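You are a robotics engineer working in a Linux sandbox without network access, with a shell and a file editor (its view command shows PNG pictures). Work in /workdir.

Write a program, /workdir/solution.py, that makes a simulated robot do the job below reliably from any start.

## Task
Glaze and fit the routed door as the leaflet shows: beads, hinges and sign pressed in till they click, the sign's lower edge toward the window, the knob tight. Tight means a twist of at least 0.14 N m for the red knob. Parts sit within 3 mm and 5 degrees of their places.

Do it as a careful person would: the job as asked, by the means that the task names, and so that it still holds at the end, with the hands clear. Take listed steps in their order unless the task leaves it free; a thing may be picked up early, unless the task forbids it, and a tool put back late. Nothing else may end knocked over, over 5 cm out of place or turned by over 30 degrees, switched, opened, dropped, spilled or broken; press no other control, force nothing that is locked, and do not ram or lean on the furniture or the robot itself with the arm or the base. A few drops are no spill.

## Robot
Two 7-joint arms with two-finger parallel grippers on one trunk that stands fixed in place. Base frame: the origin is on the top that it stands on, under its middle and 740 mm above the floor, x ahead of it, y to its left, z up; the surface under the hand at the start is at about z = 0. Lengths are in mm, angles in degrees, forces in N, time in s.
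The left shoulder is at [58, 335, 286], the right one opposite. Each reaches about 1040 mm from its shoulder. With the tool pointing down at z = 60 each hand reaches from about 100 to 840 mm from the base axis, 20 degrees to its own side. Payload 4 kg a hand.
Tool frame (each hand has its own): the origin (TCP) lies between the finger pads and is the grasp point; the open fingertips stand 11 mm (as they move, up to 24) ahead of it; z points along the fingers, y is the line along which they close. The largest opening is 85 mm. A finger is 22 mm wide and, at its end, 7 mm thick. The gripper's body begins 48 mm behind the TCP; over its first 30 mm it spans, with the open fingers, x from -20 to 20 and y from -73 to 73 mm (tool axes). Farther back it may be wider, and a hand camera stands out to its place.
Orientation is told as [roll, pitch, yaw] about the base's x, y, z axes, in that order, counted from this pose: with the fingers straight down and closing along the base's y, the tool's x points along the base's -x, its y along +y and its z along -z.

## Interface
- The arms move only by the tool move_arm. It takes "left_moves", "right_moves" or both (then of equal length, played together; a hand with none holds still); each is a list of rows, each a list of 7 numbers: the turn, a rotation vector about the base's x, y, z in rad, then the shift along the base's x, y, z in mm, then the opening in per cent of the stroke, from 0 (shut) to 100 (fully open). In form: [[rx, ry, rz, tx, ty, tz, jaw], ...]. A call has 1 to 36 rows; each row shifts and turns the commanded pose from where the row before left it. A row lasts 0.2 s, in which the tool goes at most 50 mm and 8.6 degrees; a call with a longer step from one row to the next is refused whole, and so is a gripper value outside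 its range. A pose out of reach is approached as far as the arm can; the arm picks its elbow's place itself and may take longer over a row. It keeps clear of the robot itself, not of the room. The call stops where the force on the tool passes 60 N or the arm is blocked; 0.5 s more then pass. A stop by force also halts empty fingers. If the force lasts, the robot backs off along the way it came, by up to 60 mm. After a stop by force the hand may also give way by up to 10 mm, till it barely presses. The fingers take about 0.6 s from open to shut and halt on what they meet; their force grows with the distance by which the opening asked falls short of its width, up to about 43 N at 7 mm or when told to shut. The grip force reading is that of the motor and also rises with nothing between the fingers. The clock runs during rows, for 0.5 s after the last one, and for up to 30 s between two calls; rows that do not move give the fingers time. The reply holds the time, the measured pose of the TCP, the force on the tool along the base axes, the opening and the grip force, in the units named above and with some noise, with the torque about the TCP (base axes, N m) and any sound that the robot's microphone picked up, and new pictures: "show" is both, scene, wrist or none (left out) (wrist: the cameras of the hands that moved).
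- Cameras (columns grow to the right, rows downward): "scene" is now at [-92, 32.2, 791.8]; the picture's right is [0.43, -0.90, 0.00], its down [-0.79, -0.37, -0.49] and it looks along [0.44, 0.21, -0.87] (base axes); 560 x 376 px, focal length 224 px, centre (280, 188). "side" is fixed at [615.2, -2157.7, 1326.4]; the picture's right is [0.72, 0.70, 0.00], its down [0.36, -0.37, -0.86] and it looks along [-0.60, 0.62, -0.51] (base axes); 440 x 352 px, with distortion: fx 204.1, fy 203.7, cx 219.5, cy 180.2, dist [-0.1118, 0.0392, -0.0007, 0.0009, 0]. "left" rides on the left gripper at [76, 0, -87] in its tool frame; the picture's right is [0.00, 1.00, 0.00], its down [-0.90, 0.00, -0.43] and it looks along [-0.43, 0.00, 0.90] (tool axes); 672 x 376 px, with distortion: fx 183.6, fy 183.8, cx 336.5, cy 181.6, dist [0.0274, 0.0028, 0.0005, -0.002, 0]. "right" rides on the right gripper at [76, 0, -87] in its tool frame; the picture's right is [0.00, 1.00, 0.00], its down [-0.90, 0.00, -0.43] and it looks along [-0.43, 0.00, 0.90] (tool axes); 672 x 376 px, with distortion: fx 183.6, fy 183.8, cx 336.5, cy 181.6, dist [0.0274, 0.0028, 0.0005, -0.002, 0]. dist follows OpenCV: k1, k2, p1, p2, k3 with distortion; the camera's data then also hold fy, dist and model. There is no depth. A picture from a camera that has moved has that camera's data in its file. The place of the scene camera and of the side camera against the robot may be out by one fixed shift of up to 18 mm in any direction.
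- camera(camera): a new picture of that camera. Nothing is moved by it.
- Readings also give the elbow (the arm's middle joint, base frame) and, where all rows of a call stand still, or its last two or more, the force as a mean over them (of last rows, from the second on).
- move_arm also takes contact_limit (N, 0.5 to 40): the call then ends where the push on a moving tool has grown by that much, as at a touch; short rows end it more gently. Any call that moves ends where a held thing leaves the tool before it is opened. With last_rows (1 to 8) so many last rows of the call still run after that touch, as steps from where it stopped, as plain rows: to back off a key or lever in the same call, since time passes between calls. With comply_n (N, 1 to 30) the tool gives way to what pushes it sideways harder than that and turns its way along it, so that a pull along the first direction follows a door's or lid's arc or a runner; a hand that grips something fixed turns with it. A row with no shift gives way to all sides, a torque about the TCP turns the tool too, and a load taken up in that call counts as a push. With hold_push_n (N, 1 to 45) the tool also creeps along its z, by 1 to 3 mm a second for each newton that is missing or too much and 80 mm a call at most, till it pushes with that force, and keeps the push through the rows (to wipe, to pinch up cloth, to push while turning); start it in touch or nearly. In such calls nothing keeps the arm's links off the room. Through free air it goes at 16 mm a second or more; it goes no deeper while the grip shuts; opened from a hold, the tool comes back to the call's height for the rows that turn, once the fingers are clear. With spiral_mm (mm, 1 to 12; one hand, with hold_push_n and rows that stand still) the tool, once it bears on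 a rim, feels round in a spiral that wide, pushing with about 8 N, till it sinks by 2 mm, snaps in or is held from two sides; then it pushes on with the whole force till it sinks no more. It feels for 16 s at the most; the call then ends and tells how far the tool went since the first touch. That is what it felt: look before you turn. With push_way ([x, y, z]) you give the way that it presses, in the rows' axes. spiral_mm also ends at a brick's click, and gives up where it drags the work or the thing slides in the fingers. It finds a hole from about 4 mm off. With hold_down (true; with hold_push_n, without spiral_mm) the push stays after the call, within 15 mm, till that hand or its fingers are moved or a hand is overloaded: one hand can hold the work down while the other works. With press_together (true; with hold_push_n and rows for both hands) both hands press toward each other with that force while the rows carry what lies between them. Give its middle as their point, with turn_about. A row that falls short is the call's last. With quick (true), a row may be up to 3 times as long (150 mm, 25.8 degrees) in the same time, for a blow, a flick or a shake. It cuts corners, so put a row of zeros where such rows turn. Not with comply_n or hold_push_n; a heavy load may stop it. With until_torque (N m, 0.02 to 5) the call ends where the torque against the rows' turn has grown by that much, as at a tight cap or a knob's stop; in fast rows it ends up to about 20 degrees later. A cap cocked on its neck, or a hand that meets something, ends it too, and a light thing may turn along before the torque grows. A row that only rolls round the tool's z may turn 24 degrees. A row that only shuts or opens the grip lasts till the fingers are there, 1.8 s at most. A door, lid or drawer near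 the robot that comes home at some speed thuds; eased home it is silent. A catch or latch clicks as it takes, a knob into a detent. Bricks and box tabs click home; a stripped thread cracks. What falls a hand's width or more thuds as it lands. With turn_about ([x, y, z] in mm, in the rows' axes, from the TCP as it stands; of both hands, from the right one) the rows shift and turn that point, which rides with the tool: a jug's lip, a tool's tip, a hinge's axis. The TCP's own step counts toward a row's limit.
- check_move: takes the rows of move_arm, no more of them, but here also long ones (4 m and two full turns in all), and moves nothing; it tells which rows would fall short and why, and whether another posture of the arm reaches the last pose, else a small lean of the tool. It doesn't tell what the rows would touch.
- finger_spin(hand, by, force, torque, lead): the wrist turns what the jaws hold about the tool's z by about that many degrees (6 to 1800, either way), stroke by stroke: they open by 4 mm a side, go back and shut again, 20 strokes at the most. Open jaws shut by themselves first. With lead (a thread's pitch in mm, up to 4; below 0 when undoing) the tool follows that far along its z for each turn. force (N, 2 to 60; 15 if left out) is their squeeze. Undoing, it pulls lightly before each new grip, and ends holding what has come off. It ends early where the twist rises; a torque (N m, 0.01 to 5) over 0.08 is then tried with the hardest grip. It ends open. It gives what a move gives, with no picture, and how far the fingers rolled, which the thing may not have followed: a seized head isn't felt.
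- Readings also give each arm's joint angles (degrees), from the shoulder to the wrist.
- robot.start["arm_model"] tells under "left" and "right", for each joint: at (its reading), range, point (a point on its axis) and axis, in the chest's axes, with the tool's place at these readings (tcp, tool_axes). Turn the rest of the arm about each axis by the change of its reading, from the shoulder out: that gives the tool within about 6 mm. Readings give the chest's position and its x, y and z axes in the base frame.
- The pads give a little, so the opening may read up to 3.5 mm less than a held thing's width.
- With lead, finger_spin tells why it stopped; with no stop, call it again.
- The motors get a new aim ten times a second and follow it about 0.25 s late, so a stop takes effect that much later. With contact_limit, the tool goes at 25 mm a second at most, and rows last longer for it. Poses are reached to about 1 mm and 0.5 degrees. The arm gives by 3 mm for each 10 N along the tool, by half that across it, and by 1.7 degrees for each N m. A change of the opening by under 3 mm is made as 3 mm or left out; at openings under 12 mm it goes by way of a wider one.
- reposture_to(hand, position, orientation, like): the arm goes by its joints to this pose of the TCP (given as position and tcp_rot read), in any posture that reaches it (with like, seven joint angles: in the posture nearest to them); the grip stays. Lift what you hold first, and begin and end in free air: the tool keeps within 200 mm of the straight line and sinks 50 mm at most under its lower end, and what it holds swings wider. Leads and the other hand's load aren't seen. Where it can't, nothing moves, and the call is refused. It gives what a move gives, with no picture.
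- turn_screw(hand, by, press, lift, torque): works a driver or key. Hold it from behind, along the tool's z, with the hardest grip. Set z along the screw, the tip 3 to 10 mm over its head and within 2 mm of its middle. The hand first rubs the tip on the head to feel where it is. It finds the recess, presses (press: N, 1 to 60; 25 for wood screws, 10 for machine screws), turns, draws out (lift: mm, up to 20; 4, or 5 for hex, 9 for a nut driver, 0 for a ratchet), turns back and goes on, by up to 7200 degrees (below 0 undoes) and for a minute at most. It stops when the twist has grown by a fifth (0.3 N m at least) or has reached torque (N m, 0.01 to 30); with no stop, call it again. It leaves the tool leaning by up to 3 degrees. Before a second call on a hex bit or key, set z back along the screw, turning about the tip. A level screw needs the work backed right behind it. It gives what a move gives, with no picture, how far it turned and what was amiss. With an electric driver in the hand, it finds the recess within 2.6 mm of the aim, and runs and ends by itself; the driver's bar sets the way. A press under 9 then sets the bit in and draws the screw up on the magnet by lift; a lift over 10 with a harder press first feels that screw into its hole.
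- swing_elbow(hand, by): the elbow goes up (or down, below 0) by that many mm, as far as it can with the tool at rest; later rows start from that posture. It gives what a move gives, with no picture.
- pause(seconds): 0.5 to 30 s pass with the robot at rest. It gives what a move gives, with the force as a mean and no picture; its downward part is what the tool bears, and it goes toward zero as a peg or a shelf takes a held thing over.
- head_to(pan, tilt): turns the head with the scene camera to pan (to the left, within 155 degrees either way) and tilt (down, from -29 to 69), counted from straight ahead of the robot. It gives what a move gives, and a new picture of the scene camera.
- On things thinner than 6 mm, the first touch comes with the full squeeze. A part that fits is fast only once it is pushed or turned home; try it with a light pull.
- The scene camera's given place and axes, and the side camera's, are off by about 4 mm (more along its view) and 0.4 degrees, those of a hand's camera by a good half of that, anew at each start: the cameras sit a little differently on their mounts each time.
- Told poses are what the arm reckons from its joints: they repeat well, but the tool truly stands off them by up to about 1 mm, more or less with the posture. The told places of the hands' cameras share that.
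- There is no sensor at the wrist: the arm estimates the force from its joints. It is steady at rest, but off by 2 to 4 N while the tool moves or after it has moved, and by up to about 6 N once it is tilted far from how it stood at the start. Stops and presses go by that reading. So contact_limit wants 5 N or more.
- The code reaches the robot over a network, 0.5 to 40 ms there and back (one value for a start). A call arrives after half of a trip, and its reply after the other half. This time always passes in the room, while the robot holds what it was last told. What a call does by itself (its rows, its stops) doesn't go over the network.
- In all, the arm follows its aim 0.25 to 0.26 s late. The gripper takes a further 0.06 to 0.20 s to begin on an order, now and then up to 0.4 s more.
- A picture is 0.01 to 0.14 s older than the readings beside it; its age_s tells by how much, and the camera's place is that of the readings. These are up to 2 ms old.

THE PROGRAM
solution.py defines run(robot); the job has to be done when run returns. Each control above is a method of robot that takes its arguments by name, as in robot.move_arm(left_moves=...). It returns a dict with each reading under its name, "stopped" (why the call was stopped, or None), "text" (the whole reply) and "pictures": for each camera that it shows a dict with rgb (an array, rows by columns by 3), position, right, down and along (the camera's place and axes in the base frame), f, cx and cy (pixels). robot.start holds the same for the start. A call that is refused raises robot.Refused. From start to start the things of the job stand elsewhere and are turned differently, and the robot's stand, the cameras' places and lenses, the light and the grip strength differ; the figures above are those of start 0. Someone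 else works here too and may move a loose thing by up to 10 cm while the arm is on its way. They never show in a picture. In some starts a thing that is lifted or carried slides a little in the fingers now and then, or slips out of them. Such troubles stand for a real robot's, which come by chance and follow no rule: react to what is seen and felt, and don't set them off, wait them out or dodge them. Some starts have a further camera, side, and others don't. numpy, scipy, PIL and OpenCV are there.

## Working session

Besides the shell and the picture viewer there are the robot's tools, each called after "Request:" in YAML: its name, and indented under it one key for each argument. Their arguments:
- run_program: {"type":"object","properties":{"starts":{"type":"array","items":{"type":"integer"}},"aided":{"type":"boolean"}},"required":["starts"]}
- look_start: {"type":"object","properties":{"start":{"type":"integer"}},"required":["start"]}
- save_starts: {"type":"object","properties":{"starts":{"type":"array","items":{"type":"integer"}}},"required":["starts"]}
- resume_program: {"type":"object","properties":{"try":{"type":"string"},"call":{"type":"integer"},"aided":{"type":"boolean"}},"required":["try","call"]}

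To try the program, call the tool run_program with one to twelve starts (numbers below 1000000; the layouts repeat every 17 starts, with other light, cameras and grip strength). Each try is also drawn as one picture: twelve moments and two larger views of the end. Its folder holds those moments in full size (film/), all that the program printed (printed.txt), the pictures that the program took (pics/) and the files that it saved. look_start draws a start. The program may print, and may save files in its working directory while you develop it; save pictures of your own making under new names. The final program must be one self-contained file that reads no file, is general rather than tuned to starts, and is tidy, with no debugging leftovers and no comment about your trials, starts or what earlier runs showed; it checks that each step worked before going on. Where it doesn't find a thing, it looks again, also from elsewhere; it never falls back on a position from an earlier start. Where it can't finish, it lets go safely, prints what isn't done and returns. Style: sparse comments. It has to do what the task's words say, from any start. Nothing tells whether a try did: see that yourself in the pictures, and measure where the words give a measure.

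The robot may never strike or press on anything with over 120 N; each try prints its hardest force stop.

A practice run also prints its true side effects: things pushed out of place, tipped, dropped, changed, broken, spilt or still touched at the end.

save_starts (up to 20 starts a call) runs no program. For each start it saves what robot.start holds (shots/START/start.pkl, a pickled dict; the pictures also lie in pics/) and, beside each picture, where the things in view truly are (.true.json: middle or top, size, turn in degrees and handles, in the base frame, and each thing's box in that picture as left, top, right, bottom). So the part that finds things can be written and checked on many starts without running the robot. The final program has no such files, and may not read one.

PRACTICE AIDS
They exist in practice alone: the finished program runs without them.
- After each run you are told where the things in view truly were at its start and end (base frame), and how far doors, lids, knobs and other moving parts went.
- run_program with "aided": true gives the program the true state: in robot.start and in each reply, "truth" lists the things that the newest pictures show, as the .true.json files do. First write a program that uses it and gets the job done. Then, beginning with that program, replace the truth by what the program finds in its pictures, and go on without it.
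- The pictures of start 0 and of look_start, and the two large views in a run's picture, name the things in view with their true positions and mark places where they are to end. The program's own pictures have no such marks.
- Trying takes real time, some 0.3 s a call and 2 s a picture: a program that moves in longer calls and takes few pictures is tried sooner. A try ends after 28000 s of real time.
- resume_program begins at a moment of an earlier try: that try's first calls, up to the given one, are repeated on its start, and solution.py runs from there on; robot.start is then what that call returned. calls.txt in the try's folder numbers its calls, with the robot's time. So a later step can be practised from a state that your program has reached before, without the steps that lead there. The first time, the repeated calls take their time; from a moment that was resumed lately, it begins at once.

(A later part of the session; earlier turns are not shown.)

```bash
cd /workdir; cat src/c_vision.py
```

```text
# ---------------------------------------------------------------- seeing

def filled(mask):
    out = np.zeros(mask.shape, np.uint8)
    cv2.drawContours(out, cv2.findContours(mask.astype(np.uint8), cv2.RETR_EXTERNAL, cv2.CHAIN_APPROX_SIMPLE)[0],
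                     -1, 1, -1)
    return out


def grown(mask, pixels):
    return cv2.dilate(mask.astype(np.uint8), np.ones((2 * pixels + 1,) * 2, np.uint8)) > 0


def hsv(rgb):
    h, s, v = cv2.split(cv2.cvtColor(cv2.GaussianBlur(rgb.astype(np.float32) / 255, (0, 0), 0.6), cv2.COLOR_RGB2HSV))
    return np.where(h > 300, h - 360, h), s, v


def white_balance(rgb):
    """Gains that bring the bench to a set grey."""
    _, s, v = hsv(rgb)
    bench = (s < 0.27) & (v > 0.2) & (v < 0.56)
    return np.array([100, 106, 107]) / np.median(rgb[bench], axis=0) if bench.mean() > 0.02 else np.ones(3)


def colour_masks(rgb):
    h, s, v = hsv(rgb)
    lit = v > 0.07
    masks = dict(
        green=filled((h > 100) & (h < 165) & (s > 0.27) & lit),
        red=filled((h > -15) & (h < 9) & (s > 0.3) & lit),
        brown=(h >= 8) & (h < 24) & (s > 0.36) & lit,
        brass=(h < 50) & (((h > 34.5) & (s > 0.54)) | ((h > 26) & (s > 0.8))) & lit,
        gleam=(v > 0.8) | ((h > 36) & (h < 75) & (s > 0.3) & (v > 0.5)),
        pale=(h > 38) & (h < 75) & (s > 0.2) & (s < 0.55) & (v > 0.55),
        white=filled((s < 0.2) & (v > 0.62) & (rgb[..., 0] > 0.97 * rgb[..., 2])),
        wall=(h > 30) & (h < 75) & (s > 0.25) & (v < 0.62),
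        thing=((s > 0.3) & (v > 0.13)) | (v > 0.8))
    return {name: m.astype(np.uint8) for name, m in masks.items()}


def sample(image, uv, how=cv2.INTER_LINEAR):
    """Image values at an array of pixel positions; zero outside."""
    flat = np.clip(uv, -9, 9999).astype(np.float32).reshape(-1, 2)
    n = len(flat)
    flat = np.vstack([flat, np.zeros((-n % 256 + 256, 2), np.float32)]).reshape(-1, 256, 2)
    values = cv2.remap(image, flat, None, how)
    return values.reshape(-1, *image.shape[2:])[:n].reshape(*uv.shape[:-1], *image.shape[2:])


class View:
    """An undistorted picture of a hand's camera."""

    def __init__(self, hand, picture, tool, opening):
        self.hand, self.tool = hand, tool
        self.focal = np.array([picture['f'], picture.get('fy', picture['f'])])
        self.centre = np.array([picture['cx'], picture['cy']])
        K = np.vstack([np.c_[np.diag(self.focal), self.centre], (0, 0, 1)])
        size = picture['rgb'].shape[1::-1]
        mx, my = cv2.initUndistortRectifyMap(K, np.array(picture.get('dist', np.zeros(5)), float), None, K, size,
                                             cv2.CV_32FC1)
        self.rgb = cv2.remap(picture['rgb'], mx, my, cv2.INTER_CUBIC)
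        if hand.gains is None:
            hand.gains = white_balance(self.rgb[:size[1] // 2])
        self.masks = colour_masks(self.rgb * hand.gains)
        self.told = shift(*picture['position'])
        axes = np.array([picture['right'], picture['down'], picture['along']]).T
        self.told[:3, :3] = Rotation.from_matrix(axes).as_matrix()
        self.seen = (mx > 2) & (mx < size[0] - 3) & (my > 2) & (my < size[1] - 3)
        self.hide(fingers(round(opening)), tool, 3)

    @property
    def pose(self):
        return self.told @ self.hand.mount

    def pixels(self, points):
        c = apply(inv(self.pose), points)
        return np.where(c[..., 2:] > 5, c[..., :2] / np.maximum(c[..., 2:], 5) * self.focal + self.centre, -99)

    def drawn(self, shape, T):
        mask = np.zeros(self.seen.shape, np.uint8)
        T = inv(self.pose) @ T
        for corners in shape.solids:
            c = apply(T, corners)
            front, back = c[c[:, 2] >= 5][:, None], c[c[:, 2] < 5][None]
            if len(front):
                cut = front + (back - front) * (front[..., 2:] - 5) / (front[..., 2:] - back[..., 2:])
                c = np.concatenate([front, cut], axis=1).reshape(-1, 3)
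                uv = (c[:, :2] / c[:, 2:] * self.focal + self.centre) * 16
                cv2.fillConvexPoly(mask, cv2.convexHull(uv.round().astype(np.int32)), 1, cv2.LINE_8, 4)
        return mask > 0

    def hide(self, shape, T, pixels):
        self.seen &= ~grown(self.drawn(shape, T), pixels)

    def sees(self, uv):
        return sample(self.seen.view(np.uint8), uv, cv2.INTER_NEAREST) > 0

    def shows(self, colour, uv):
        return sample(self.masks[colour], uv, cv2.INTER_NEAREST) > 0

    def profiles(self, points, dirs, outward, reach):
        """Lines of pixels across model edges, from inside to outside, for those that are in sight."""
        uv = self.pixels(points)
        along = unit(self.pixels(points + 0.2 * dirs) - uv)
        across = along[:, ::-1] * (1, -1)
        across *= np.sign(((self.pixels(points + 0.2 * outward) - uv) * across).sum(1))[:, None]
        steps = np.arange(-reach - 3, reach + 3.01, 0.25)
        lines = uv[:, None] + across[:, None] * steps[:, None]
        k = np.flatnonzero(self.sees(lines).all(1))
        strips = lines[k] + along[k, None] * np.array([-1, 0, 1])[:, None, None, None]
        return k, uv[k], across[k], steps, strips


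def peak(strength, allowed):
    """Per row, the sub-sample index of the highest allowed local maximum, and its height."""
    a, b, c = strength[:, :-2], strength[:, 1:-1], strength[:, 2:]
    height = np.where((b >= a) & (b > c) & allowed[..., 1:-1], b, 0)
    i, j = np.arange(len(b)), height.argmax(1)
    return j + 1 + 0.5 * (a - c)[i, j] / np.minimum((a - 2 * b + c)[i, j], -1e-6), height[i, j]


def outline_edges(view, shape, colour, T, reach):
    """Where the silhouette of a shape of this colour lies in the picture."""
    points, dirs, outward, square = shape.outline(apply(inv(T), view.pose[:3, 3]))
    R = T[:3, :3].T
    k, uv, across, steps, strips = view.profiles(apply(T, points), dirs @ R, outward @ R, reach)
    inside = np.cumsum(view.shows(colour, strips).mean(0), axis=1)
    step = (2 * inside[:, 12:-12] - inside[:, :-24] - inside[:, 24:]) / 12
    best = (step - 0.15 * np.abs(steps[12:-12]) / reach).argmax(1)
    rough = steps[12:-12][best]
    rgb = sample(view.rgb.astype(np.float32), strips, cv2.INTER_CUBIC).mean(0)
    index, height = peak(np.linalg.norm(rgb[:, 4:] - rgb[:, :-4], axis=2), np.abs(steps[2:-2] - rough[:, None]) < 1.3)
    sharp = height > 6
    offset = np.where(sharp, steps[2] + 0.25 * index, rough)
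    weight = np.where(sharp, 1, 0.3) * np.clip(square[k] / 0.25, 0.2, 1)
    good = step[np.arange(len(k)), best] > 0.5
    return points[k][good], (uv + across * offset[:, None])[good], across[good], weight[good]


def contrast_edges(view, T, reach, points, dirs, outward):
    """The strongest change of colour near each of these edge samples."""
    R = T[:3, :3].T
    k, uv, across, steps, strips = view.profiles(apply(T, points), dirs @ R, outward @ R, reach)
    rgb = sample(view.rgb.astype(np.float32), strips, cv2.INTER_CUBIC).mean(0)
    index, height = peak(np.linalg.norm(rgb[:, 4:] - rgb[:, :-4], axis=2), np.abs(steps[2:-2]) <= reach)
    return points[k], uv + across * (steps[2] + 0.25 * index)[:, None], across, np.clip(height / 20, 0, 1) ** 2


def part_edges(kind, view, T, reach):
    found = outline_edges(view, kind.shape, kind.colour, T, reach)
    if reach > 2 or kind is KNOB:
        return found
    *inner, weight = contrast_edges(view, T, reach, *kind.shape.creases(apply(inv(T), view.pose[:3, 3])))
    return tuple(map(np.concatenate, zip(found, (*inner, 0.3 * weight))))


def door_rim():
    rows = []
    for (hx, hy), y, side in (((100, 150), 0, 1), (REBATE, 0, -1), (POCKET, POCKET_Y, -1)):
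        for s in (-1, 1):
            rows += [((s * hx, y + t, FACE), (0, 1, 0), (s * side, 0, 0)) for t in np.arange(4 - hy, hy - 3, 5)]
            rows += [((t, y + s * hy, FACE), (1, 0, 0), (0, s * side, 0)) for t in np.arange(4 - hx, hx - 3, 5)]
    return np.array(rows, float).transpose(1, 0, 2)


DOOR_RIM = door_rim()


def door_edges(view, T, reach):
    """Where the door's light face ends in the picture."""
    points, dirs, outward = DOOR_RIM
    R = T[:3, :3].T
    k, uv, across, steps, strips = view.profiles(apply(T, points), dirs @ R, outward @ R, reach)
    light = sample(view.rgb[..., :2].mean(2, dtype=np.float32), strips, cv2.INTER_CUBIC).mean(0)
    index, height = peak(light[:, :-4] - light[:, 4:], np.abs(steps[2:-2]) <= reach)
    good = (height > 10) & (light[:, :8].mean(1) > 100)
    offset = steps[2] + 0.25 * index
    return points[k][good], (uv + across * offset[:, None])[good], across[good], np.clip(height[good] / 30, 0, 1)


def pixel_slopes(view, T, points, uv, across):
    """Edge errors in pixels, and their slopes for small motions of the model and of the camera."""
    M = inv(view.pose) @ T
    c = apply(M, points)
    flat = c[:, :2] / c[:, 2:]
    error = ((flat * view.focal + view.centre - uv) * across).sum(1)
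    g = across * view.focal
    g = np.c_[g, -(g * flat).sum(1)] / c[:, 2:]
    own = g @ M[:3, :3]
    return error, np.c_[own, np.cross(points, own)], -np.c_[g, np.cross(c, g)]


def nudged(T, step):
    return T @ shift(*step[:3]) @ spin(step[3:])


def offset_of(T):
    return np.r_[T[:3, 3], rotvec(T)]


def firmness(mm, degrees, frame=np.eye(4)):
    """Weights that tie a pose to a guess, given its spread along and about the axes of a frame."""
    R = frame[:3, :3].T
    return np.diag(1 / np.r_[mm * np.ones(3), np.radians(degrees) * np.ones(3)]) @ np.kron(np.eye(2), R)


def fitted(edges, T, views, tie, reaches, calibrate=None):
    """Move a pose (and a hand's camera mount) until its edges lie on those in the views; also tells the misfit."""
    guess, errors = T, np.zeros(0)
    mount_tie = firmness(3.0, 0.3) if calibrate else firmness(1e-4, 1e-5)
    for reach in reaches:
        found = [edges(view, T, reach) for view in views]
        for _ in range(3):
            errors, own, mount = map(np.concatenate, zip(*(pixel_slopes(v, T, *f[:3]) for v, f in zip(views, found))))
            weight = np.concatenate([f[3] for f in found]) / (1 + (errors / (0.3 * reach)) ** 2)
            weight = np.sqrt(weight) / 0.5
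            A = np.vstack([np.c_[own, mount] * weight[:, None], np.c_[tie, 0 * tie], np.c_[0 * tie, mount_tie]])
            b = np.r_[errors * weight, tie @ offset_of(inv(guess) @ T),
                      mount_tie @ offset_of(calibrate.mount) if calibrate else np.zeros(6)]
            step = np.linalg.lstsq(A, -b, rcond=None)[0]
            T = nudged(T, step[:6])
            if calibrate:
                calibrate.mount = nudged(calibrate.mount, step[6:])
    return T, (np.median(np.abs(errors)) if len(errors) > 12 else np.inf)


def overlap(shape, colour, T, views, pixels=4):
    """How well the shape's silhouettes cover that colour around them, from 0 to 1."""
    both = either = 0
    for view in views:
        drawn = view.drawn(shape, T)
        shown = (view.masks[colour] > 0) & grown(drawn, pixels)
        both += np.count_nonzero(drawn & shown & view.seen)
        either += np.count_nonzero((drawn | shown) & view.seen)
    return both / max(either, 30)


class Chart:
    """A level grid on which the views are laid together."""

    def __init__(self, frame, xs, ys, cell):
        self.frame, self.cell = frame, cell
        self.grid = np.stack(np.meshgrid(np.arange(*xs, cell), np.arange(*ys, cell), 0, indexing='ij'), -1)[:, :, 0]

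    def evidence(self, views, colour, height):
        """The share of the views that show this colour at each cell, and how many see the cell."""
        points = apply(self.frame, self.grid + (0, 0, height))
        shown = count = 0
        for view in views:
            uv = view.pixels(points)
            seen = view.sees(uv) / np.linalg.norm(points - view.pose[:3, 3], axis=-1) ** 2
            shown, count = shown + seen * view.shows(colour, uv), count + seen
        return (shown / np.maximum(count, 1e-12)).astype(np.float32), count > 0

    def kernel(self, pattern, yaw):
        n = int(max(np.abs(p[:4]).max() for p in pattern) * 1.42 / self.cell) + 1
        u = np.arange(-n, n + 1) * self.cell
        c, s = np.cos(np.radians(yaw)), np.sin(np.radians(yaw))
        x, y = u[:, None] * c + u * s, u * c - u[:, None] * s
        patches = [((x >= x0) & (x <= x1) & (y >= y0) & (y <= y1), w) for x0, x1, y0, y1, w in pattern]
        return sum(m * w / max(m.sum(), 1) for m, w in patches).astype(np.float32)

    def matches(self, views, colour, heights, pattern, yaws, least, spacing):
        """Scores and poses where a pattern of weighted rectangles fits the colour, best first."""
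        options, scores = list(itertools.product(heights, yaws)), []
        for height in heights:
            evidence = self.evidence(views, colour, height)[0]
            scores += [cv2.filter2D(evidence, -1, self.kernel(pattern, yaw), borderType=cv2.BORDER_CONSTANT)
                       for yaw in yaws]
        best, which = np.max(scores, axis=0), np.argmax(scores, axis=0)
        found = []
        while best.max() > least and len(found) < 6:
            at = np.unravel_index(best.argmax(), best.shape)
            height, yaw = options[which[at]]
            found.append((best[at], self.frame @ shift(*self.grid[at][:2], height) @ turn('z', yaw)))
            best[np.linalg.norm(self.grid - self.grid[at], axis=-1) < spacing] = -1
        return found


def refitted(kind, T, views, tie, reaches=(5, 3, 2, 1.5)):
    return fitted(functools.partial(part_edges, kind), T, views, tie, reaches)[0]


def likeness(kind, T, views):
    return overlap(kind.shape, kind.colour, T, views)


def glass_contrast(T, views):
    weights = [contrast_edges(view, T, 2, *GLASS.outline(apply(inv(T), view.pose[:3, 3]))[:3])[3] for view in views]
    return np.concatenate(weights + [[0]]).mean()


def legibility(T, views):
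    """How well the sign's letters show on its face at this pose; zero if that face isn't seen."""
    rows, columns = np.indices(LETTERS.shape)
    points = apply(T, np.stack([columns - 41.5, 4.0 - 2 * rows, np.full(rows.shape, 5.8)], -1))
    scores = []
    for view in views:
        uv = view.pixels(points)
        seen = view.sees(uv)
        if seen.sum() > 100 and unit(view.pose[:3, 3] - T[:3, 3]) @ T[:3, 2] > 0.25:
            light = sample(view.rgb[..., 0].astype(np.float32), uv)[seen]
            scores.append(np.corrcoef(light, LETTERS[seen])[0, 1] - 0.25 if light.std() > 4 else -0.25)
    return np.mean(scores) if scores else 0.0


def settled(kind, T, views):
    """The part refitted as lying squarely on the bench or the door, if it nearly does."""
    for level, rest in itertools.product((0.0, FACE), kind.rests):
        if abs(kind.foot(T) - level) < 3.5 and kind.tilt(T, rest) < 7:
            up = min((twin[:3, :3] @ rest[2, :3] for twin in kind.twins + FLIPS * (kind is SIGN)),
                     key=lambda up: angle(up, T[2, :3]))
            flat = kind.resting(placed(inv(leaning(T[:3, :3] @ up)) @ T, T[:3, 3]), level)
            flat = refitted(kind, flat, views, firmness((3, 3, 0.01), (0.01, 0.01, 3), inv(flat)), (3, 2, 1.5))
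            if likeness(kind, flat, views) > likeness(kind, T, views) - 0.025:
                return flat
    return T


def recognised(kind, views, near):
    """The pose of a part of this kind that lies near a point, or None."""
    chart = Chart(shift(*near[:2]), (-170, 170), (-170, 170), 2.5)
    spots = chart.matches(views, kind.colour, (6, 14, 22, 32, 42), kind.pattern, kind.yaws, 0.45, 22)
    for _, spot in sorted(spots, key=lambda s: np.linalg.norm(s[1][:2, 3] - near[:2]) / 300 - s[0])[:3]:
        guesses = [spot @ turn('z', yaw) @ rest @ shift(*-kind.middle) for rest in kind.rests for yaw in kind.spins]
        for count, reaches in ((6, (7, 4)), (1, (4, 3, 2, 1.5))):
            guesses = [refitted(kind, T, views, firmness(8, 10), reaches) for T in guesses]
            guesses = sorted(guesses, key=lambda T: -likeness(kind, T, views))[:count]
        T = settled(kind, guesses[0], views)
        if likeness(kind, T, views) > 0.78:
            if kind is PANE:
                return max(T, T @ turn('z', 90), key=lambda T: glass_contrast(T, views))
            if kind is SIGN:
                return max((T @ flip for flip in FLIPS), key=lambda T: legibility(T, views))
            return T
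    return None
```

```bash
cd /workdir; cat src/d_motion.py src/e_room.py
```

```text
# ---------------------------------------------------------------- moving

class Trouble(Exception):
    """A step did not go as planned."""


class NoWay(Trouble):
    """A move was found impossible before it began."""


class Slipped(Trouble):
    """A held part is gone."""

    def __init__(self, hand):
        super().__init__(f'the {hand.load.kind.name} slipped out of the {hand.side} hand')
        self.place = hand.pose[:3, 3]


def tool_pose(position, yaw, approach=(0, 0, -1)):
    return shift(*position) @ leaning(-np.asarray(approach, float)) @ turn('z', yaw) @ DOWN


def yaw_of(T):
    return heading((inv(leaning(-T[:3, 2])) @ T @ DOWN)[:2, 0])


def raised(T, height):
    return shift(z=height) @ T


def backed(T, distance):
    return T @ shift(z=-distance)


def lean(T):
    return angle(T[:3, 2], (0, 0, -1))


Load = collections.namedtuple('Load', 'kind grip pose sure', defaults=(True,))


class Hand:
    def __init__(self, robot, side):
        self.robot, self.side, self.other = robot, side, None
        start = robot.start
        point = np.array(start['arm_model'][side]['point'][:2], float)
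        self.shoulder = np.r_[point[0, :2], point[1, 2]] + start['chest position']
        self.mount, self.gains = np.eye(4), None
        self.jaw, self.load, self.stopped = 100.0, None, ''
        self.clicked = self.parked = False
        self.read(start)
        self.aim = self.pose

    def read(self, reply):
        def reading(name):
            return np.array(reply[f'{self.side}_{name}'], float)
        self.pose = shift(*reading('position'))
        self.pose[:3, :3] = Rotation.from_euler('xyz', reading('tcp_rot'), degrees=True).as_matrix() @ DOWN[:3, :3]
        self.opening, self.joints = float(reading('grip_width')), reading('joint angles')

    def note(self, reply, rows=None):
        self.read(reply)
        self.other.read(reply)
        self.stopped = reply.get('stopped') or ''
        self.clicked |= any(sound in str(reply.get('heard')) for sound in ('snap', 'click'))
        self.track(rows)
        for hand in (self, self.other):
            if hand.load and (hand.opening < hand.load.grip.width - 6 or hand is self and 'left the' in self.stopped):
                slip, hand.load = Slipped(hand), None
                raise slip
        return reply

    def track(self, rows):
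        """Keep up with the commanded pose, round which the measured one scatters."""
        if rows is None:
            self.aim = self.pose
        elif (steps := np.array(rows)[:, :6]).any():
            for step in steps:
                self.aim = placed(spin(step[:3]) @ self.aim, self.aim[:3, 3] + step[3:])
            if self.stopped:
                way = unit(steps[-1, 3:])
                self.aim = shift(*way * (way @ (self.pose - self.aim)[:3, 3])) @ self.aim
            off, twist = apart(self.aim, self.pose)
            self.aim = nudged(self.aim, (0.3 if off < 2 and twist < 1 else 1) * offset_of(inv(self.aim) @ self.pose))

    def call(self, rows, **options):
        reply = self.robot.move_arm(**{f'{self.side}_moves': rows}, **options)
        return self.note(reply, None if 'hold_push_n' in options else rows)

    def rows(self, poses, mm=45.0, degrees=8.0):
        rows = []
        for A, B in zip([self.aim] + poses, poses):
            step = np.r_[rotvec(B @ inv(A)), B[:3, 3] - A[:3, 3]]
            n = int(max(np.linalg.norm(step[3:]) / mm, np.degrees(np.linalg.norm(step[:3])) / degrees)) + 1
            rows += [[*map(float, step / n), self.jaw]] * n
        return rows

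    def still(self, count):
        return [[0.0] * 6 + [self.jaw]] * count

    def follow(self, poses):
        for _ in range(2):
            rows = self.rows(poses) + self.still(1)
            for i in range(0, len(rows), 36):
                self.call(rows[i:i + 36])
                if self.stopped:
                    raise Trouble(f'the {self.side} hand was stopped: {self.stopped}')
            off, twist = apart(self.pose, poses[-1])
            if off < 4 and twist < 2:
                return
            if off > 15 or twist > 6:
                break
            poses = poses[-1:]
        raise Trouble(f'the {self.side} hand fell short by {off:.0f} mm and {twist:.0f} degrees')

    def feel(self, *poses):
        """Go gently through the poses, till something is touched."""
        rows = self.rows(list(poses), 3.0, 1.0)
        for i in range(0, len(rows), 36):
            self.call(rows[i:i + 36], contact_limit=6)
            if self.stopped:
                return

    def press(self, *forces):
        """Push down, ever harder; tells whether something clicked."""
        for force in forces:
            if not self.clicked:
                self.call(self.rows([raised(self.aim, -force)], 1.5), contact_limit=force)
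        return self.clicked

    def grope(self):
        """Feel round for the hole under the load."""
        self.call(self.still(3), hold_push_n=10, spiral_mm=3, push_way=[0, 0, -1])

    def finger_spin(self, degrees):
        reply = self.robot.finger_spin(hand=self.side, by=degrees, force=15, torque=0.22, lead=np.sign(degrees) * PITCH)
        return self.note(reply)['fingers rolled']

    def prepare(self, opening):
        """Set the opening for the moves to come."""
        self.jaw = float(np.clip(100 * opening / STROKE, 0, 100))

    def open_to(self, opening):
        self.prepare(opening)
        self.call(self.still(3))

    def release(self, margin=8):
        width, self.load = self.load.grip.width, None
        self.open_to(width + margin)

    def back_off(self, distance=45):
        self.follow([backed(self.aim, distance)])

    def solids(self, T):
        held = [(self.load.kind.body, T @ self.load.pose)] if self.load else []
        return [(gripper(self.load.grip.width if self.load else round(self.jaw * STROKE / 100)), T)] + held

    def above(self, T, level):
        """The pose, raised till nothing of the hand or its load is under the level."""
        return raised(T, max(0, level - min(apply(S, shape.corners)[:, 2].min() for shape, S in self.solids(T))))

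    def picture(self):
        reply = self.call(self.still(1), show='wrist')
        return View(self, reply['pictures'][self.side], self.pose, self.opening)

    def arm(self, T):
        """From the shoulder to the wrist."""
        return T[:3, 3] - WRIST * T[:3, 2] - self.shoulder

    def winding(self, T):
        """The wrist's turn against the arm's plane; its stops lie near 0 and 360."""
        return (heading(self.arm(T)) - yaw_of(T)) % 360

    def strain(self, T):
        """Zero for an easy pose, inf for one out of reach."""
        arm = self.arm(T)
        length, twist = np.linalg.norm(arm), abs(self.winding(T) - 180)
        if not 252 < length < 724 or twist > 168 or np.hypot(*arm[:2]) < 130:
            return np.inf
        return (max(0, 290 - length) / 25) ** 2 + (max(0, length - 670) / 35) ** 2 + (max(0, twist - 125) / 25) ** 2

    def sweep(self, A, B, bow=(0, 0, 0)):
        """Poses from A to B, bowed aside, that keep clear of the shoulder and of the wrist's stops."""
        winding = self.wound()
        n = int(max(np.linalg.norm(B[:3, 3] - A[:3, 3]) / 42, abs(self.winding(B) - winding) / 7,
                    apart(A, B)[1] / 7)) + 1
        near = min(280, np.linalg.norm(self.arm(A)), np.linalg.norm(self.arm(B)))
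        poses = []
        for t in np.arange(1, n) / n:
            approach = unit(A[:3, 2] * (1 - t) + B[:3, 2] * t)
            arm = self.arm(A) * (1 - t) + self.arm(B) * t + np.sin(np.pi * t) * np.asarray(bow)
            arm[:2] *= max(1, np.sqrt(max(near ** 2 - arm[2] ** 2, 130 ** 2)) / max(np.hypot(*arm[:2]), 1))
            yaw = heading(arm) - winding * (1 - t) - self.winding(B) * t
            poses.append(tool_pose(self.shoulder + arm + WRIST * approach, yaw, approach))
        return poses + [B]

    def wound(self):
        """The present winding, which may lie a little past 0 or 360."""
        by_joint = 180 + self.joints[6] * (1 if self.side == 'left' else -1)
        return by_joint + (self.winding(self.pose) - by_joint + 180) % 360 - 180

    def unwind(self):
        if excess := self.wound() - np.clip(self.wound(), 10, 350):
            self.follow([self.aim @ turn('z', -excess - 10 * np.sign(excess))])

    def can_follow(self, poses):
        poses = poses[:-1][::len(poses) // 34 + 1] + poses[-1:]
        try:
            reply = self.robot.check_move(**{f'{self.side}_moves': self.rows(poses, 4000, 360)})
        except self.robot.Refused:
            return False
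        self.checked = reply['text']
        return 'every row is in reach' in reply['text']


# ---------------------------------------------------------------- the room

def find_door(views):
    pattern = [(-100, 100, -150, 150, 1.4), (-46, 46, -83, 83, -0.8), (-128, -108, -110, 110, -0.15),
               (108, 128, -110, 110, -0.15), (-60, 60, 158, 178, -0.15), (-60, 60, -178, -158, -0.15)]
    chart = Chart(np.eye(4), (-200, 950), (-950, 950), 5)
    for _, T in chart.matches(views, 'pale', [FACE], pattern, range(0, 180, 4), 0.4, 150):
        options = [fitted(door_edges, shift(z=-FACE) @ T @ turn('z', flip), views,
                          firmness((10, 10, 0.05), (0.01, 0.01, 5)), (6, 4, 3, 2)) for flip in (0, 180)]
        door, misfit = max(options, key=lambda option: hole_contrast(views, option[0]))
        if misfit < 1.2 and hole_contrast(views, door) > 0.08:
            return door
    return None


def hole_contrast(views, door):
    """How much darker the face is where the hinges' holes should be."""
    spots = np.array(HOLES)[:, None] + np.vstack([lathe((2, 0), sides=4), lathe((11, 0), sides=4)])
    contrasts = [0.0]
    for view in views:
        uv = view.pixels(apply(door, spots))
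        light = sample(view.rgb, uv).mean(-1)[view.sees(uv).all(1)]
        contrasts += list(1 - light[:, :4].min(1) / np.maximum(np.median(light[:, 4:], axis=1), 1))
    return np.median(contrasts)


class Relief:
    """How high things may stand on the bench, judged by their outlines in the views."""

    LEVELS = (3, 9, 16, 24, 34, 46, 60, 76, 95)

    def __init__(self, chart, fresh, views, known):
        self.chart, self.tops = chart, np.zeros(chart.grid.shape[:2], np.float32)
        standing = np.ones(self.tops.shape, bool)
        for shape, T in known:
            footprint = ConvexHull(apply(inv(chart.frame) @ T, shape.corners)[:, :2]).equations
            standing &= (chart.grid[..., :2] @ footprint[:, :2].T + footprint[:, 2]).max(-1) > 4
        for low, high in zip(self.LEVELS, self.LEVELS[1:]):
            standing &= chart.evidence(fresh if low < 30 else views, 'thing', low)[0] > 0.97
            self.tops[standing] = high
        self.tops = cv2.dilate(self.tops, np.ones((3, 3), np.uint8))

    def depth(self, points):
        """How deep the points reach into those things."""
        cells = (apply(inv(self.chart.frame), points) - self.chart.grid[0, 0])[:, 1::-1] / self.chart.cell
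        return np.clip((sample(self.tops, cells, cv2.INTER_NEAREST) - points[:, 2]).max(), 0, 15)


class Room:
    """The door with its fitted parts, and what else the hands have to keep clear of."""

    def __init__(self, door, views, shoulders):
        self.door, self.parts = door, []
        self.chart = Chart(door, (-450, 560), (-1150, 900), 5)
        feet = [lathe((55, 0), (55, 340)) + (x, y, 0) for x, y, _ in shoulders]
        self.robot = Shape(MAST + feet, step=100)
        self.leaflets = self.find_leaflets(views)
        self.walls = self.find_walls(views)
        self.relief = None

    def find_leaflets(self, views):
        pattern = [(3, 30, -210, 210, 1), (-30, -3, -210, 210, -1), (3, 25, 225, 265, -0.2), (3, 25, -265, -225, -0.2)]
        leaflets = []
        spots = self.chart.matches(views, 'white', [0], pattern, range(-39, 40, 3), 0.4, 350)
        for _, T in sorted(spots, key=lambda spot: spot[1][:3, 3] @ self.door[:3, 0]):
            face = apply(T, [(x, y, 2 * x) for x in range(10, 100, 10) for y in range(-190, 200, 20)])
            if sum(view.shows('white', uv := view.pixels(face))[view.sees(uv)].sum() for view in views) > 50:
                leaflets.append(T)
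                for view in views:
                    view.hide(LEAFLET, T, 6)
        return leaflets

    def find_walls(self, views):
        """Outward normals and distances of the walls that stand square to the door."""
        wall, seen = self.chart.evidence(views, 'wall', 0)
        places = self.chart.grid[..., :2]
        seen &= places[..., 0] > -100
        walls = []
        for axis, sign in ((0, 1), (1, 1), (1, -1)):
            way = sign * np.take(places[..., axis], 0, 1 - axis)[::sign]
            count = seen.sum(1 - axis)[::sign]
            share = (wall * seen).sum(1 - axis)[::sign] / np.maximum(count, 1)
            solid = np.convolve((share > 0.6) & (count > 8), np.ones(14))[13:] == 14
            for distance in way[solid & (way > 200)][:1]:
                normal = sign * self.door[:3, axis]
                walls.append((normal, distance - 8 + normal @ self.door[:3, 3]))
                seen &= sign * places[..., axis] < distance
        return walls

    def known(self):
        return [(DOOR, self.door)] + [(LEAFLET, T) for T in self.leaflets]

    def risk(self, solids, relief=None):
        """The cost of being near the furniture or in things on the bench; inf for a touch."""
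        cloud = np.vstack([apply(T, shape.cloud) for shape, T in solids])
        sills = np.where(cloud[:, 2] > 280, 65, 0)
        gap = min([self.robot.distance(cloud).min()]
                  + [LEAFLET.distance(apply(inv(T), cloud)).min() for T in self.leaflets]
                  + [(distance - cloud @ normal - sills).min() for normal, distance in self.walls])
        relief = relief or self.relief
        return np.inf if gap < 8 else max(0, 30 - gap) ** 2 / 60 + (2 * relief.depth(cloud) if relief else 0)

    def squeeze(self, opening, T):
        """The cost of the gripper's being near the bench, the door or the fitted parts; inf for a touch."""
        hand = gripper(opening)
        gap = min([apply(T, hand.corners)[:, 2].min(), hand.gap(DOOR, inv(T) @ self.door)]
                  + [hand.gap(kind.body, inv(T) @ self.door @ place) + 0.5 for kind, place in self.parts
                     if np.linalg.norm(apply(self.door, place[:3, 3]) - T[:3, 3]) < 170])
        return np.inf if gap < 0.5 else 3 * max(0, 1.9 - gap)
```

```bash
cd /workdir; sed -n 1,290p src/f_job.py
```

```text
# ---------------------------------------------------------------- the job

APPROACHES = [(0, 0, -1)] + [(turn('z', way) @ turn('y', tilt))[:3, 2] * -1
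                             for tilt in (14, 28) for way in range(0, 360, 45)]
CLOSE_SPOTS = ((-5, -90), (-5, 90), (80, 0))
NUDGES = ((0, 0), (0.9, 0.5), (-0.9, -0.5), (1.8, -0.5), (-1.8, 0.5))
STRIDE = 120


class Job:
    def __init__(self, robot):
        self.hands = left, right = Hand(robot, 'left'), Hand(robot, 'right')
        left.other, right.other = right, left
        self.room, self.views, self.lead, self.seating_costs = None, [], None, {}

    # ------------------------------------------------------------ getting about

    def travel(self, hand, goal):
        """Take the hand over everything to the goal, and a load as low as can be."""
        hand.unwind()
        other = hand.other
        others = other.solids(other.pose)

        def route(level, bow):
            A, B = hand.above(hand.pose, level), hand.above(goal, level)
            return [A] + [hand.above(T, level) for T in hand.sweep(A, B, -bow * self.room.door[:3, 0])] + [goal]

        def risk(level, bow):
            worst = 0
            for T in route(level, bow)[1:-1]:
                solids = hand.solids(T)
                worst = max(worst, self.room.risk(solids))
                if worst == np.inf or (np.linalg.norm(T[:3, 3] - other.pose[:3, 3]) < 350 and min(
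                        a.gap(b, inv(A) @ B) for a, A in solids for b, B in others) < 12):
                    return np.inf
            return worst

        levels = (58, 80, 105, 150, 220, 290)[not hand.load:]
        options = [(level / 12 + abs(bow) / 25, level, bow) for level in levels for bow in (0, 70, 140, -90)]
        for _, level, bow in itertools.islice(ranked(options, risk), 8):
            path = route(level, bow)
            if hand.can_follow(path):
                hand.parked = False
                return hand.follow(path)
        raise NoWay(f'the {hand.side} hand found no way')

    def park(self, hand):
        if hand.parked:
            return
        side = np.sign(hand.shoulder[1])
        options = []
        for way, twist in itertools.product(range(-60, 80, 15), range(60, 301, 30)):
            place = hand.shoulder + turn('z', side * way)[:3, 0] * 280
            options.append((abs(way - 60) / 5 + abs(twist - hand.wound()) / 60,
                            tool_pose((*place[:2], 300), side * way - twist)))
        self.first_way(hand, ranked(options, lambda T: self.room.risk(hand.solids(T))))
        hand.parked = True

    def first_way(self, hand, options):
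        for _, T in itertools.islice(options, 6):
            try:
                return self.travel(hand, T)
            except NoWay:
                pass
        raise NoWay(f'the {hand.side} hand found no way')

    def send(self, hand, goal):
        self.park(hand.other)
        self.travel(hand, goal)

    # ------------------------------------------------------------ looking

    def look(self, hand):
        view = hand.picture()
        view.hide(gripper(round(hand.other.opening)), hand.other.pose, 3)
        if self.room:
            self.mark(view)
        return view

    def mark(self, view):
        for T in self.room.leaflets:
            view.hide(LEAFLET, T, 4)
        for kind, place in self.room.parts:
            view.hide(kind.shape, self.room.door @ place, 2)
        off_door = ~grown(view.drawn(DOOR, self.room.door), 2)
        view.masks['brass'] = filled(view.masks['brass'] | (view.masks['gleam'] & off_door))

    def outlooks(self, point, spots, distance, hands, shun):
        """Hands and poses whose camera stands at these spots over the point, the best first."""
        options = []
        for hand, approach, yaw, scale in itertools.product(hands, APPROACHES, range(0, 360, 20), (1, 0.65)):
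            base = tool_pose(point, yaw, approach)
            poses = [base @ shift(*(np.array([scale * x, scale * y, -distance]) - CAMERA)) for x, y in spots]
            cost = (lean(base) / 5 + 14 * (1 - scale) + abs(hand.winding(poses[0]) - hand.wound()) / 120
                    + np.linalg.norm((point - hand.shoulder)[:2]) / 120 + hand.parked + sum(map(hand.strain, poses))
                    + np.ptp([hand.winding(T) for T in poses]) / 60
                    + sum(max(0, 90 - apart(base, T)[1]) / 4 for T in shun))
            options.append((cost, hand, poses))
        return ranked(options, lambda hand, poses: sum(self.room.risk(hand.solids(T)) for T in poses))

    def inspect(self, point, spots=CLOSE_SPOTS, distance=205, hands=None, shun=()):
        for _, hand, poses in itertools.islice(self.outlooks(point, spots, distance, hands or self.hands, shun), 10):
            try:
                views = []
                for T in poses:
                    self.send(hand, T)
                    views.append(self.look(hand))
                self.views += views
                return views
            except NoWay:
                pass
        raise NoWay('found no place to look from')

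    def begin(self):
        """Find the door and the furniture, and fit each hand's camera to the door."""
        door = None
        for way in (None, 20, 55, -20):
            for hand in self.hands:
                high = placed(hand.pose, (*hand.pose[:2, 3], 340))
                goal = placed(high, (min(high[0, 3], 300), *high[1:3, 3]))
                if way is not None:
                    azimuth = way * np.sign(hand.shoulder[1])
                    place = hand.shoulder + turn('z', azimuth)[:3, 0] * 260
                    goal = tool_pose((*place[:2], 340), azimuth - np.clip(hand.wound(), 40, 320))
                if hand.can_follow(path := [high] + hand.sweep(high, goal)):
                    hand.follow(path)
                self.views.append(self.look(hand))
            if (door := find_door(self.views)) is not None:
                break
        else:
            raise Trouble('the door was not found')
        self.room = Room(door, self.views, [hand.shoulder for hand in self.hands])
        for view in self.views:
            self.mark(view)
        for hand in self.hands[::-1]:
            self.calibrate(hand)
        self.room.relief = Relief(self.room.chart, self.views, self.views, self.room.known())

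    def calibrate(self, hand):
        views = []
        for spots in (((20, -100), (20, 100)), ((-10, 40),), ((40, -40),), ((20, -100), (20, 100))):
            views += self.inspect(apply(self.room.door, (0, 0, FACE)), spots, 185, [hand], [v.tool for v in views[1:]])
            if len(views) >= 4:
                door, misfit = fitted(door_edges, self.room.door, views, firmness((5, 5, 0.05), (0.01, 0.01, 3)),
                                      (8, 4, 2, 1.5, 1.5), calibrate=hand)
                if misfit < 0.5:
                    self.room.door = door
                    return
        raise Trouble(f'the {hand.side} camera could not be fitted to the door')

    def forget(self, kind, T):
        """Blank a place in the pictures so far: what they show there is no longer true."""
        for view in self.views:
            view.hide(kind.shape, T, 5)

    def locate(self, kind):
        """Find a loose part; gives its pose and the close views of it."""
        chart = Chart(self.room.door, *WORK_AREA, 3.5)
        sweeps = [(x, y) for y in (0, -330, 380) for x in (-180, 120)]
        for sweep in range(2 * len(sweeps)):
            found = chart.matches(self.views, kind.colour, (9, 22, 34), kind.pattern, kind.yaws, 0.3, 30)
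            found.sort(key=lambda f: apart(f[1], self.room.door)[0] / 4000 - f[0])
            spots = [T for score, T in found[:2] if score > 0.55 - 0.04 * sweep]
            if self.lead is not None:
                spots, self.lead = [shift(*self.lead[:2], 12)], None
            for spot in spots:
                try:
                    part, views = self.examine(kind, spot[:3, 3])
                except NoWay:
                    part = None
                if part is not None:
                    return part, views
                for view in self.views:
                    view.masks[kind.colour][grown(view.drawn(kind.shape, spot), 3)] = 0
            if not spots or sweep % 2:
                self.views = self.views[-8:]
                point = apply(self.room.door, (*sweeps[sweep % len(sweeps)], 0))
                self.inspect(point, ((30, 0),), 380)
        raise Trouble(f'no {kind.name} was found')

    def examine(self, kind, point):
        views = self.inspect(point)
        part = recognised(kind, views, point)
        if part is not None and np.linalg.norm((part[:3, 3] - point)[:2]) > 45:
            views = self.inspect(point := apply(part, kind.middle))
            part = recognised(kind, views, point)
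        return part, views

    def recheck(self, hand):
        """Look at the load, which may have slid in the fingers; gives the view without it."""
        view = self.look(hand)
        kind, grip, pose, _ = hand.load
        held = view.tool @ pose
        seen = refitted(kind, held, [view], firmness((0.02, 0.02, 4), 0.02, inv(pose)), (8, 5, 3, 2, 1.5))
        before, after = likeness(kind, held, [view]), likeness(kind, seen, [view])
        trace('in hand', view.no, (inv(view.tool) @ seen)[:3, 3] - pose[:3, 3], 'like', before, after)
        if after > before + 0.03 and apart(held, seen)[0] < 9:
            held = seen
        hand.load = Load(kind, grip, inv(view.tool) @ held)
        if max(before, after) < 0.45:
            hand.load = hand.load._replace(sure=False)
            raise Trouble(f'the {kind.name} has shifted in the fingers')
        if kind is SIGN:
            trace('legibility', legibility(held, [view]), legibility(held @ turn('z', 180), [view]))
        if kind is SIGN and legibility(held @ turn('z', 180), [view]) > max(0, legibility(held, [view])) + 0.15:
            hand.load = Load(kind, grip, hand.load.pose @ turn('z', 180))
            raise Trouble('the sign was the wrong way round')
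        view.hide(kind.shape, held, 3)
        return view

    def refit_door(self, view):
        door, misfit = fitted(door_edges, self.room.door, [view], firmness((2, 2, 0.3), (0.03, 0.03, 1)), (3, 2, 1.5))
        trace('door', offset_deg(inv(self.room.door) @ door)[[0, 1, 5]], misfit)
        if misfit < 0.5:
            self.room.door = shift(*door[:2, 3]) @ turn('z', heading(door[:2, 0]))

    # ------------------------------------------------------------ planning

    def cost(self, hand, T, opening, relief=None):
        """What speaks against the hand's closing or opening at this pose, and coming to it from above."""
        cost = hand.strain(T) + (hand.strain(backed(T, 45)) + hand.strain(raised(T, 60))) / 2
        if cost < np.inf:
            cost += self.room.squeeze(opening, T)
        if cost < np.inf:
            cost += self.room.risk([(gripper(opening), T)], relief)
        return cost

    def seatings(self, hand, load, target):
        """Ways for the hand to bring its load straight to the target."""
        options = []
        for twin in load.kind.twins * load.grip.fits:
            T = self.room.door @ target @ inv(load.pose @ twin)
            if lean(T) < 32:
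                options.append((0, T, functools.partial(self.seat, hand, twin, target)))
        return ((cost, act) for cost, _, act in ranked(options, lambda T, _: self.cost(hand, T, load.grip.width + 8)))

    def meetings(self, giver, held, taker, taken):
        """Poses of a part in the air at which both hands can hold it, given their tools' poses in its frame."""
        down, across = unit(held[:3, 2] + taken[:3, 2]), unit(held[:3, 2] - taken[:3, 2])
        frame = np.eye(4)
        frame[:3, :3] = [across, np.cross(-down, across), -down]
        facing = heading(taker.shoulder - giver.shoulder)
        options = []
        for x, y, yaw in itertools.product((300, 230, 370), (0, -70, 70, 140), (0, -25, 25, -50, 50)):
            X = shift(x, y, 95) @ turn('z', facing + yaw) @ frame
            options.append((giver.strain(X @ held) + taker.strain(X @ taken) + taker.strain(backed(X @ taken, 60))
                            + abs(yaw) / 25 + abs(y) / 70 + abs(x - 300) / 70, X))
        return ranked(options, lambda X: self.room.risk([(gripper(30), X @ T) for T in (held, taken, backed(taken, 60))]))

    def handovers(self, giver, load, target):
        """Ways to pass the load to the other hand, in a grip that serves better."""
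        taker, kind, held = giver.other, load.kind, inv(load.pose)
        options = []
        for twin, grip in itertools.product(kind.twins * (kind in (LONG_BEAD, SHORT_BEAD, SIGN)), kind.grips):
            taken = twin @ grip.tool
            if (abs(held[0, 3] - taken[0, 3]) > 30 and 25 < angle(held[:3, 2], taken[:3, 2]) < 115
                    and (grip.fits or lean(held) - lean(grip.tool) > 45)):
                options.append((12 + grip.cost + 40 * (not grip.fits), twin, grip))

        def extra(twin, grip):
            M = load.pose @ twin @ grip.tool
            gap = min(shape(load.grip.width + 12).gap(shape(grip.width + 16), M) for shape in (gripper, fingers))
            if gap < 6:
                return np.inf
            if (key := (taker, id(grip))) not in self.seating_costs:
                self.seating_costs[key] = least(self.seatings(taker, Load(kind, grip, inv(grip.tool)), target))
            return max(0, 14 - gap) / 2 + min(self.seating_costs[key], 30)

        passes = list(itertools.islice(ranked(options, extra), 4))
        meetings = [(cost + more, X, twin, grip) for cost, twin, grip in passes
                    for more, X in itertools.islice(self.meetings(giver, held, taker, twin @ grip.tool), 2)]
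        for cost, *how in sorted(meetings, key=lambda meeting: meeting[0]):
            yield cost, functools.partial(self.hand_over, giver, *how)

    def set_downs(self, hand, load):
        """Ways to lay the load on the door's bare end, as upright as can be."""
        kind, options = load.kind, []
        y, room = (-72, 60) if kind is PANE else (-123, 28)
        for (n, rest), twin, x, yaw in itertools.product(enumerate(kind.rests), kind.twins, (0, -30), FULL_TURN):
            spot = kind.resting(shift(x, y) @ turn('z', yaw) @ rest @ shift(*-kind.middle), FACE)
            corners = apply(spot, kind.body.corners)
            T = self.room.door @ spot @ inv(load.pose @ twin)
            if np.abs(corners[:, 1] - y).max() < room and corners[:, 0].min() > -100 and lean(T) < 50:
                options.append((40 + 20 * n + (lean(T) / 15) ** 2, T))
        for cost, T in ranked(options, lambda T: self.cost(hand, raised(T, 1), load.grip.width + 10)):
            yield cost, functools.partial(self.set_down, hand, T)

    def ways_on(self, hand, load, target):
        if load.sure:
            yield from self.seatings(hand, load, target)
```

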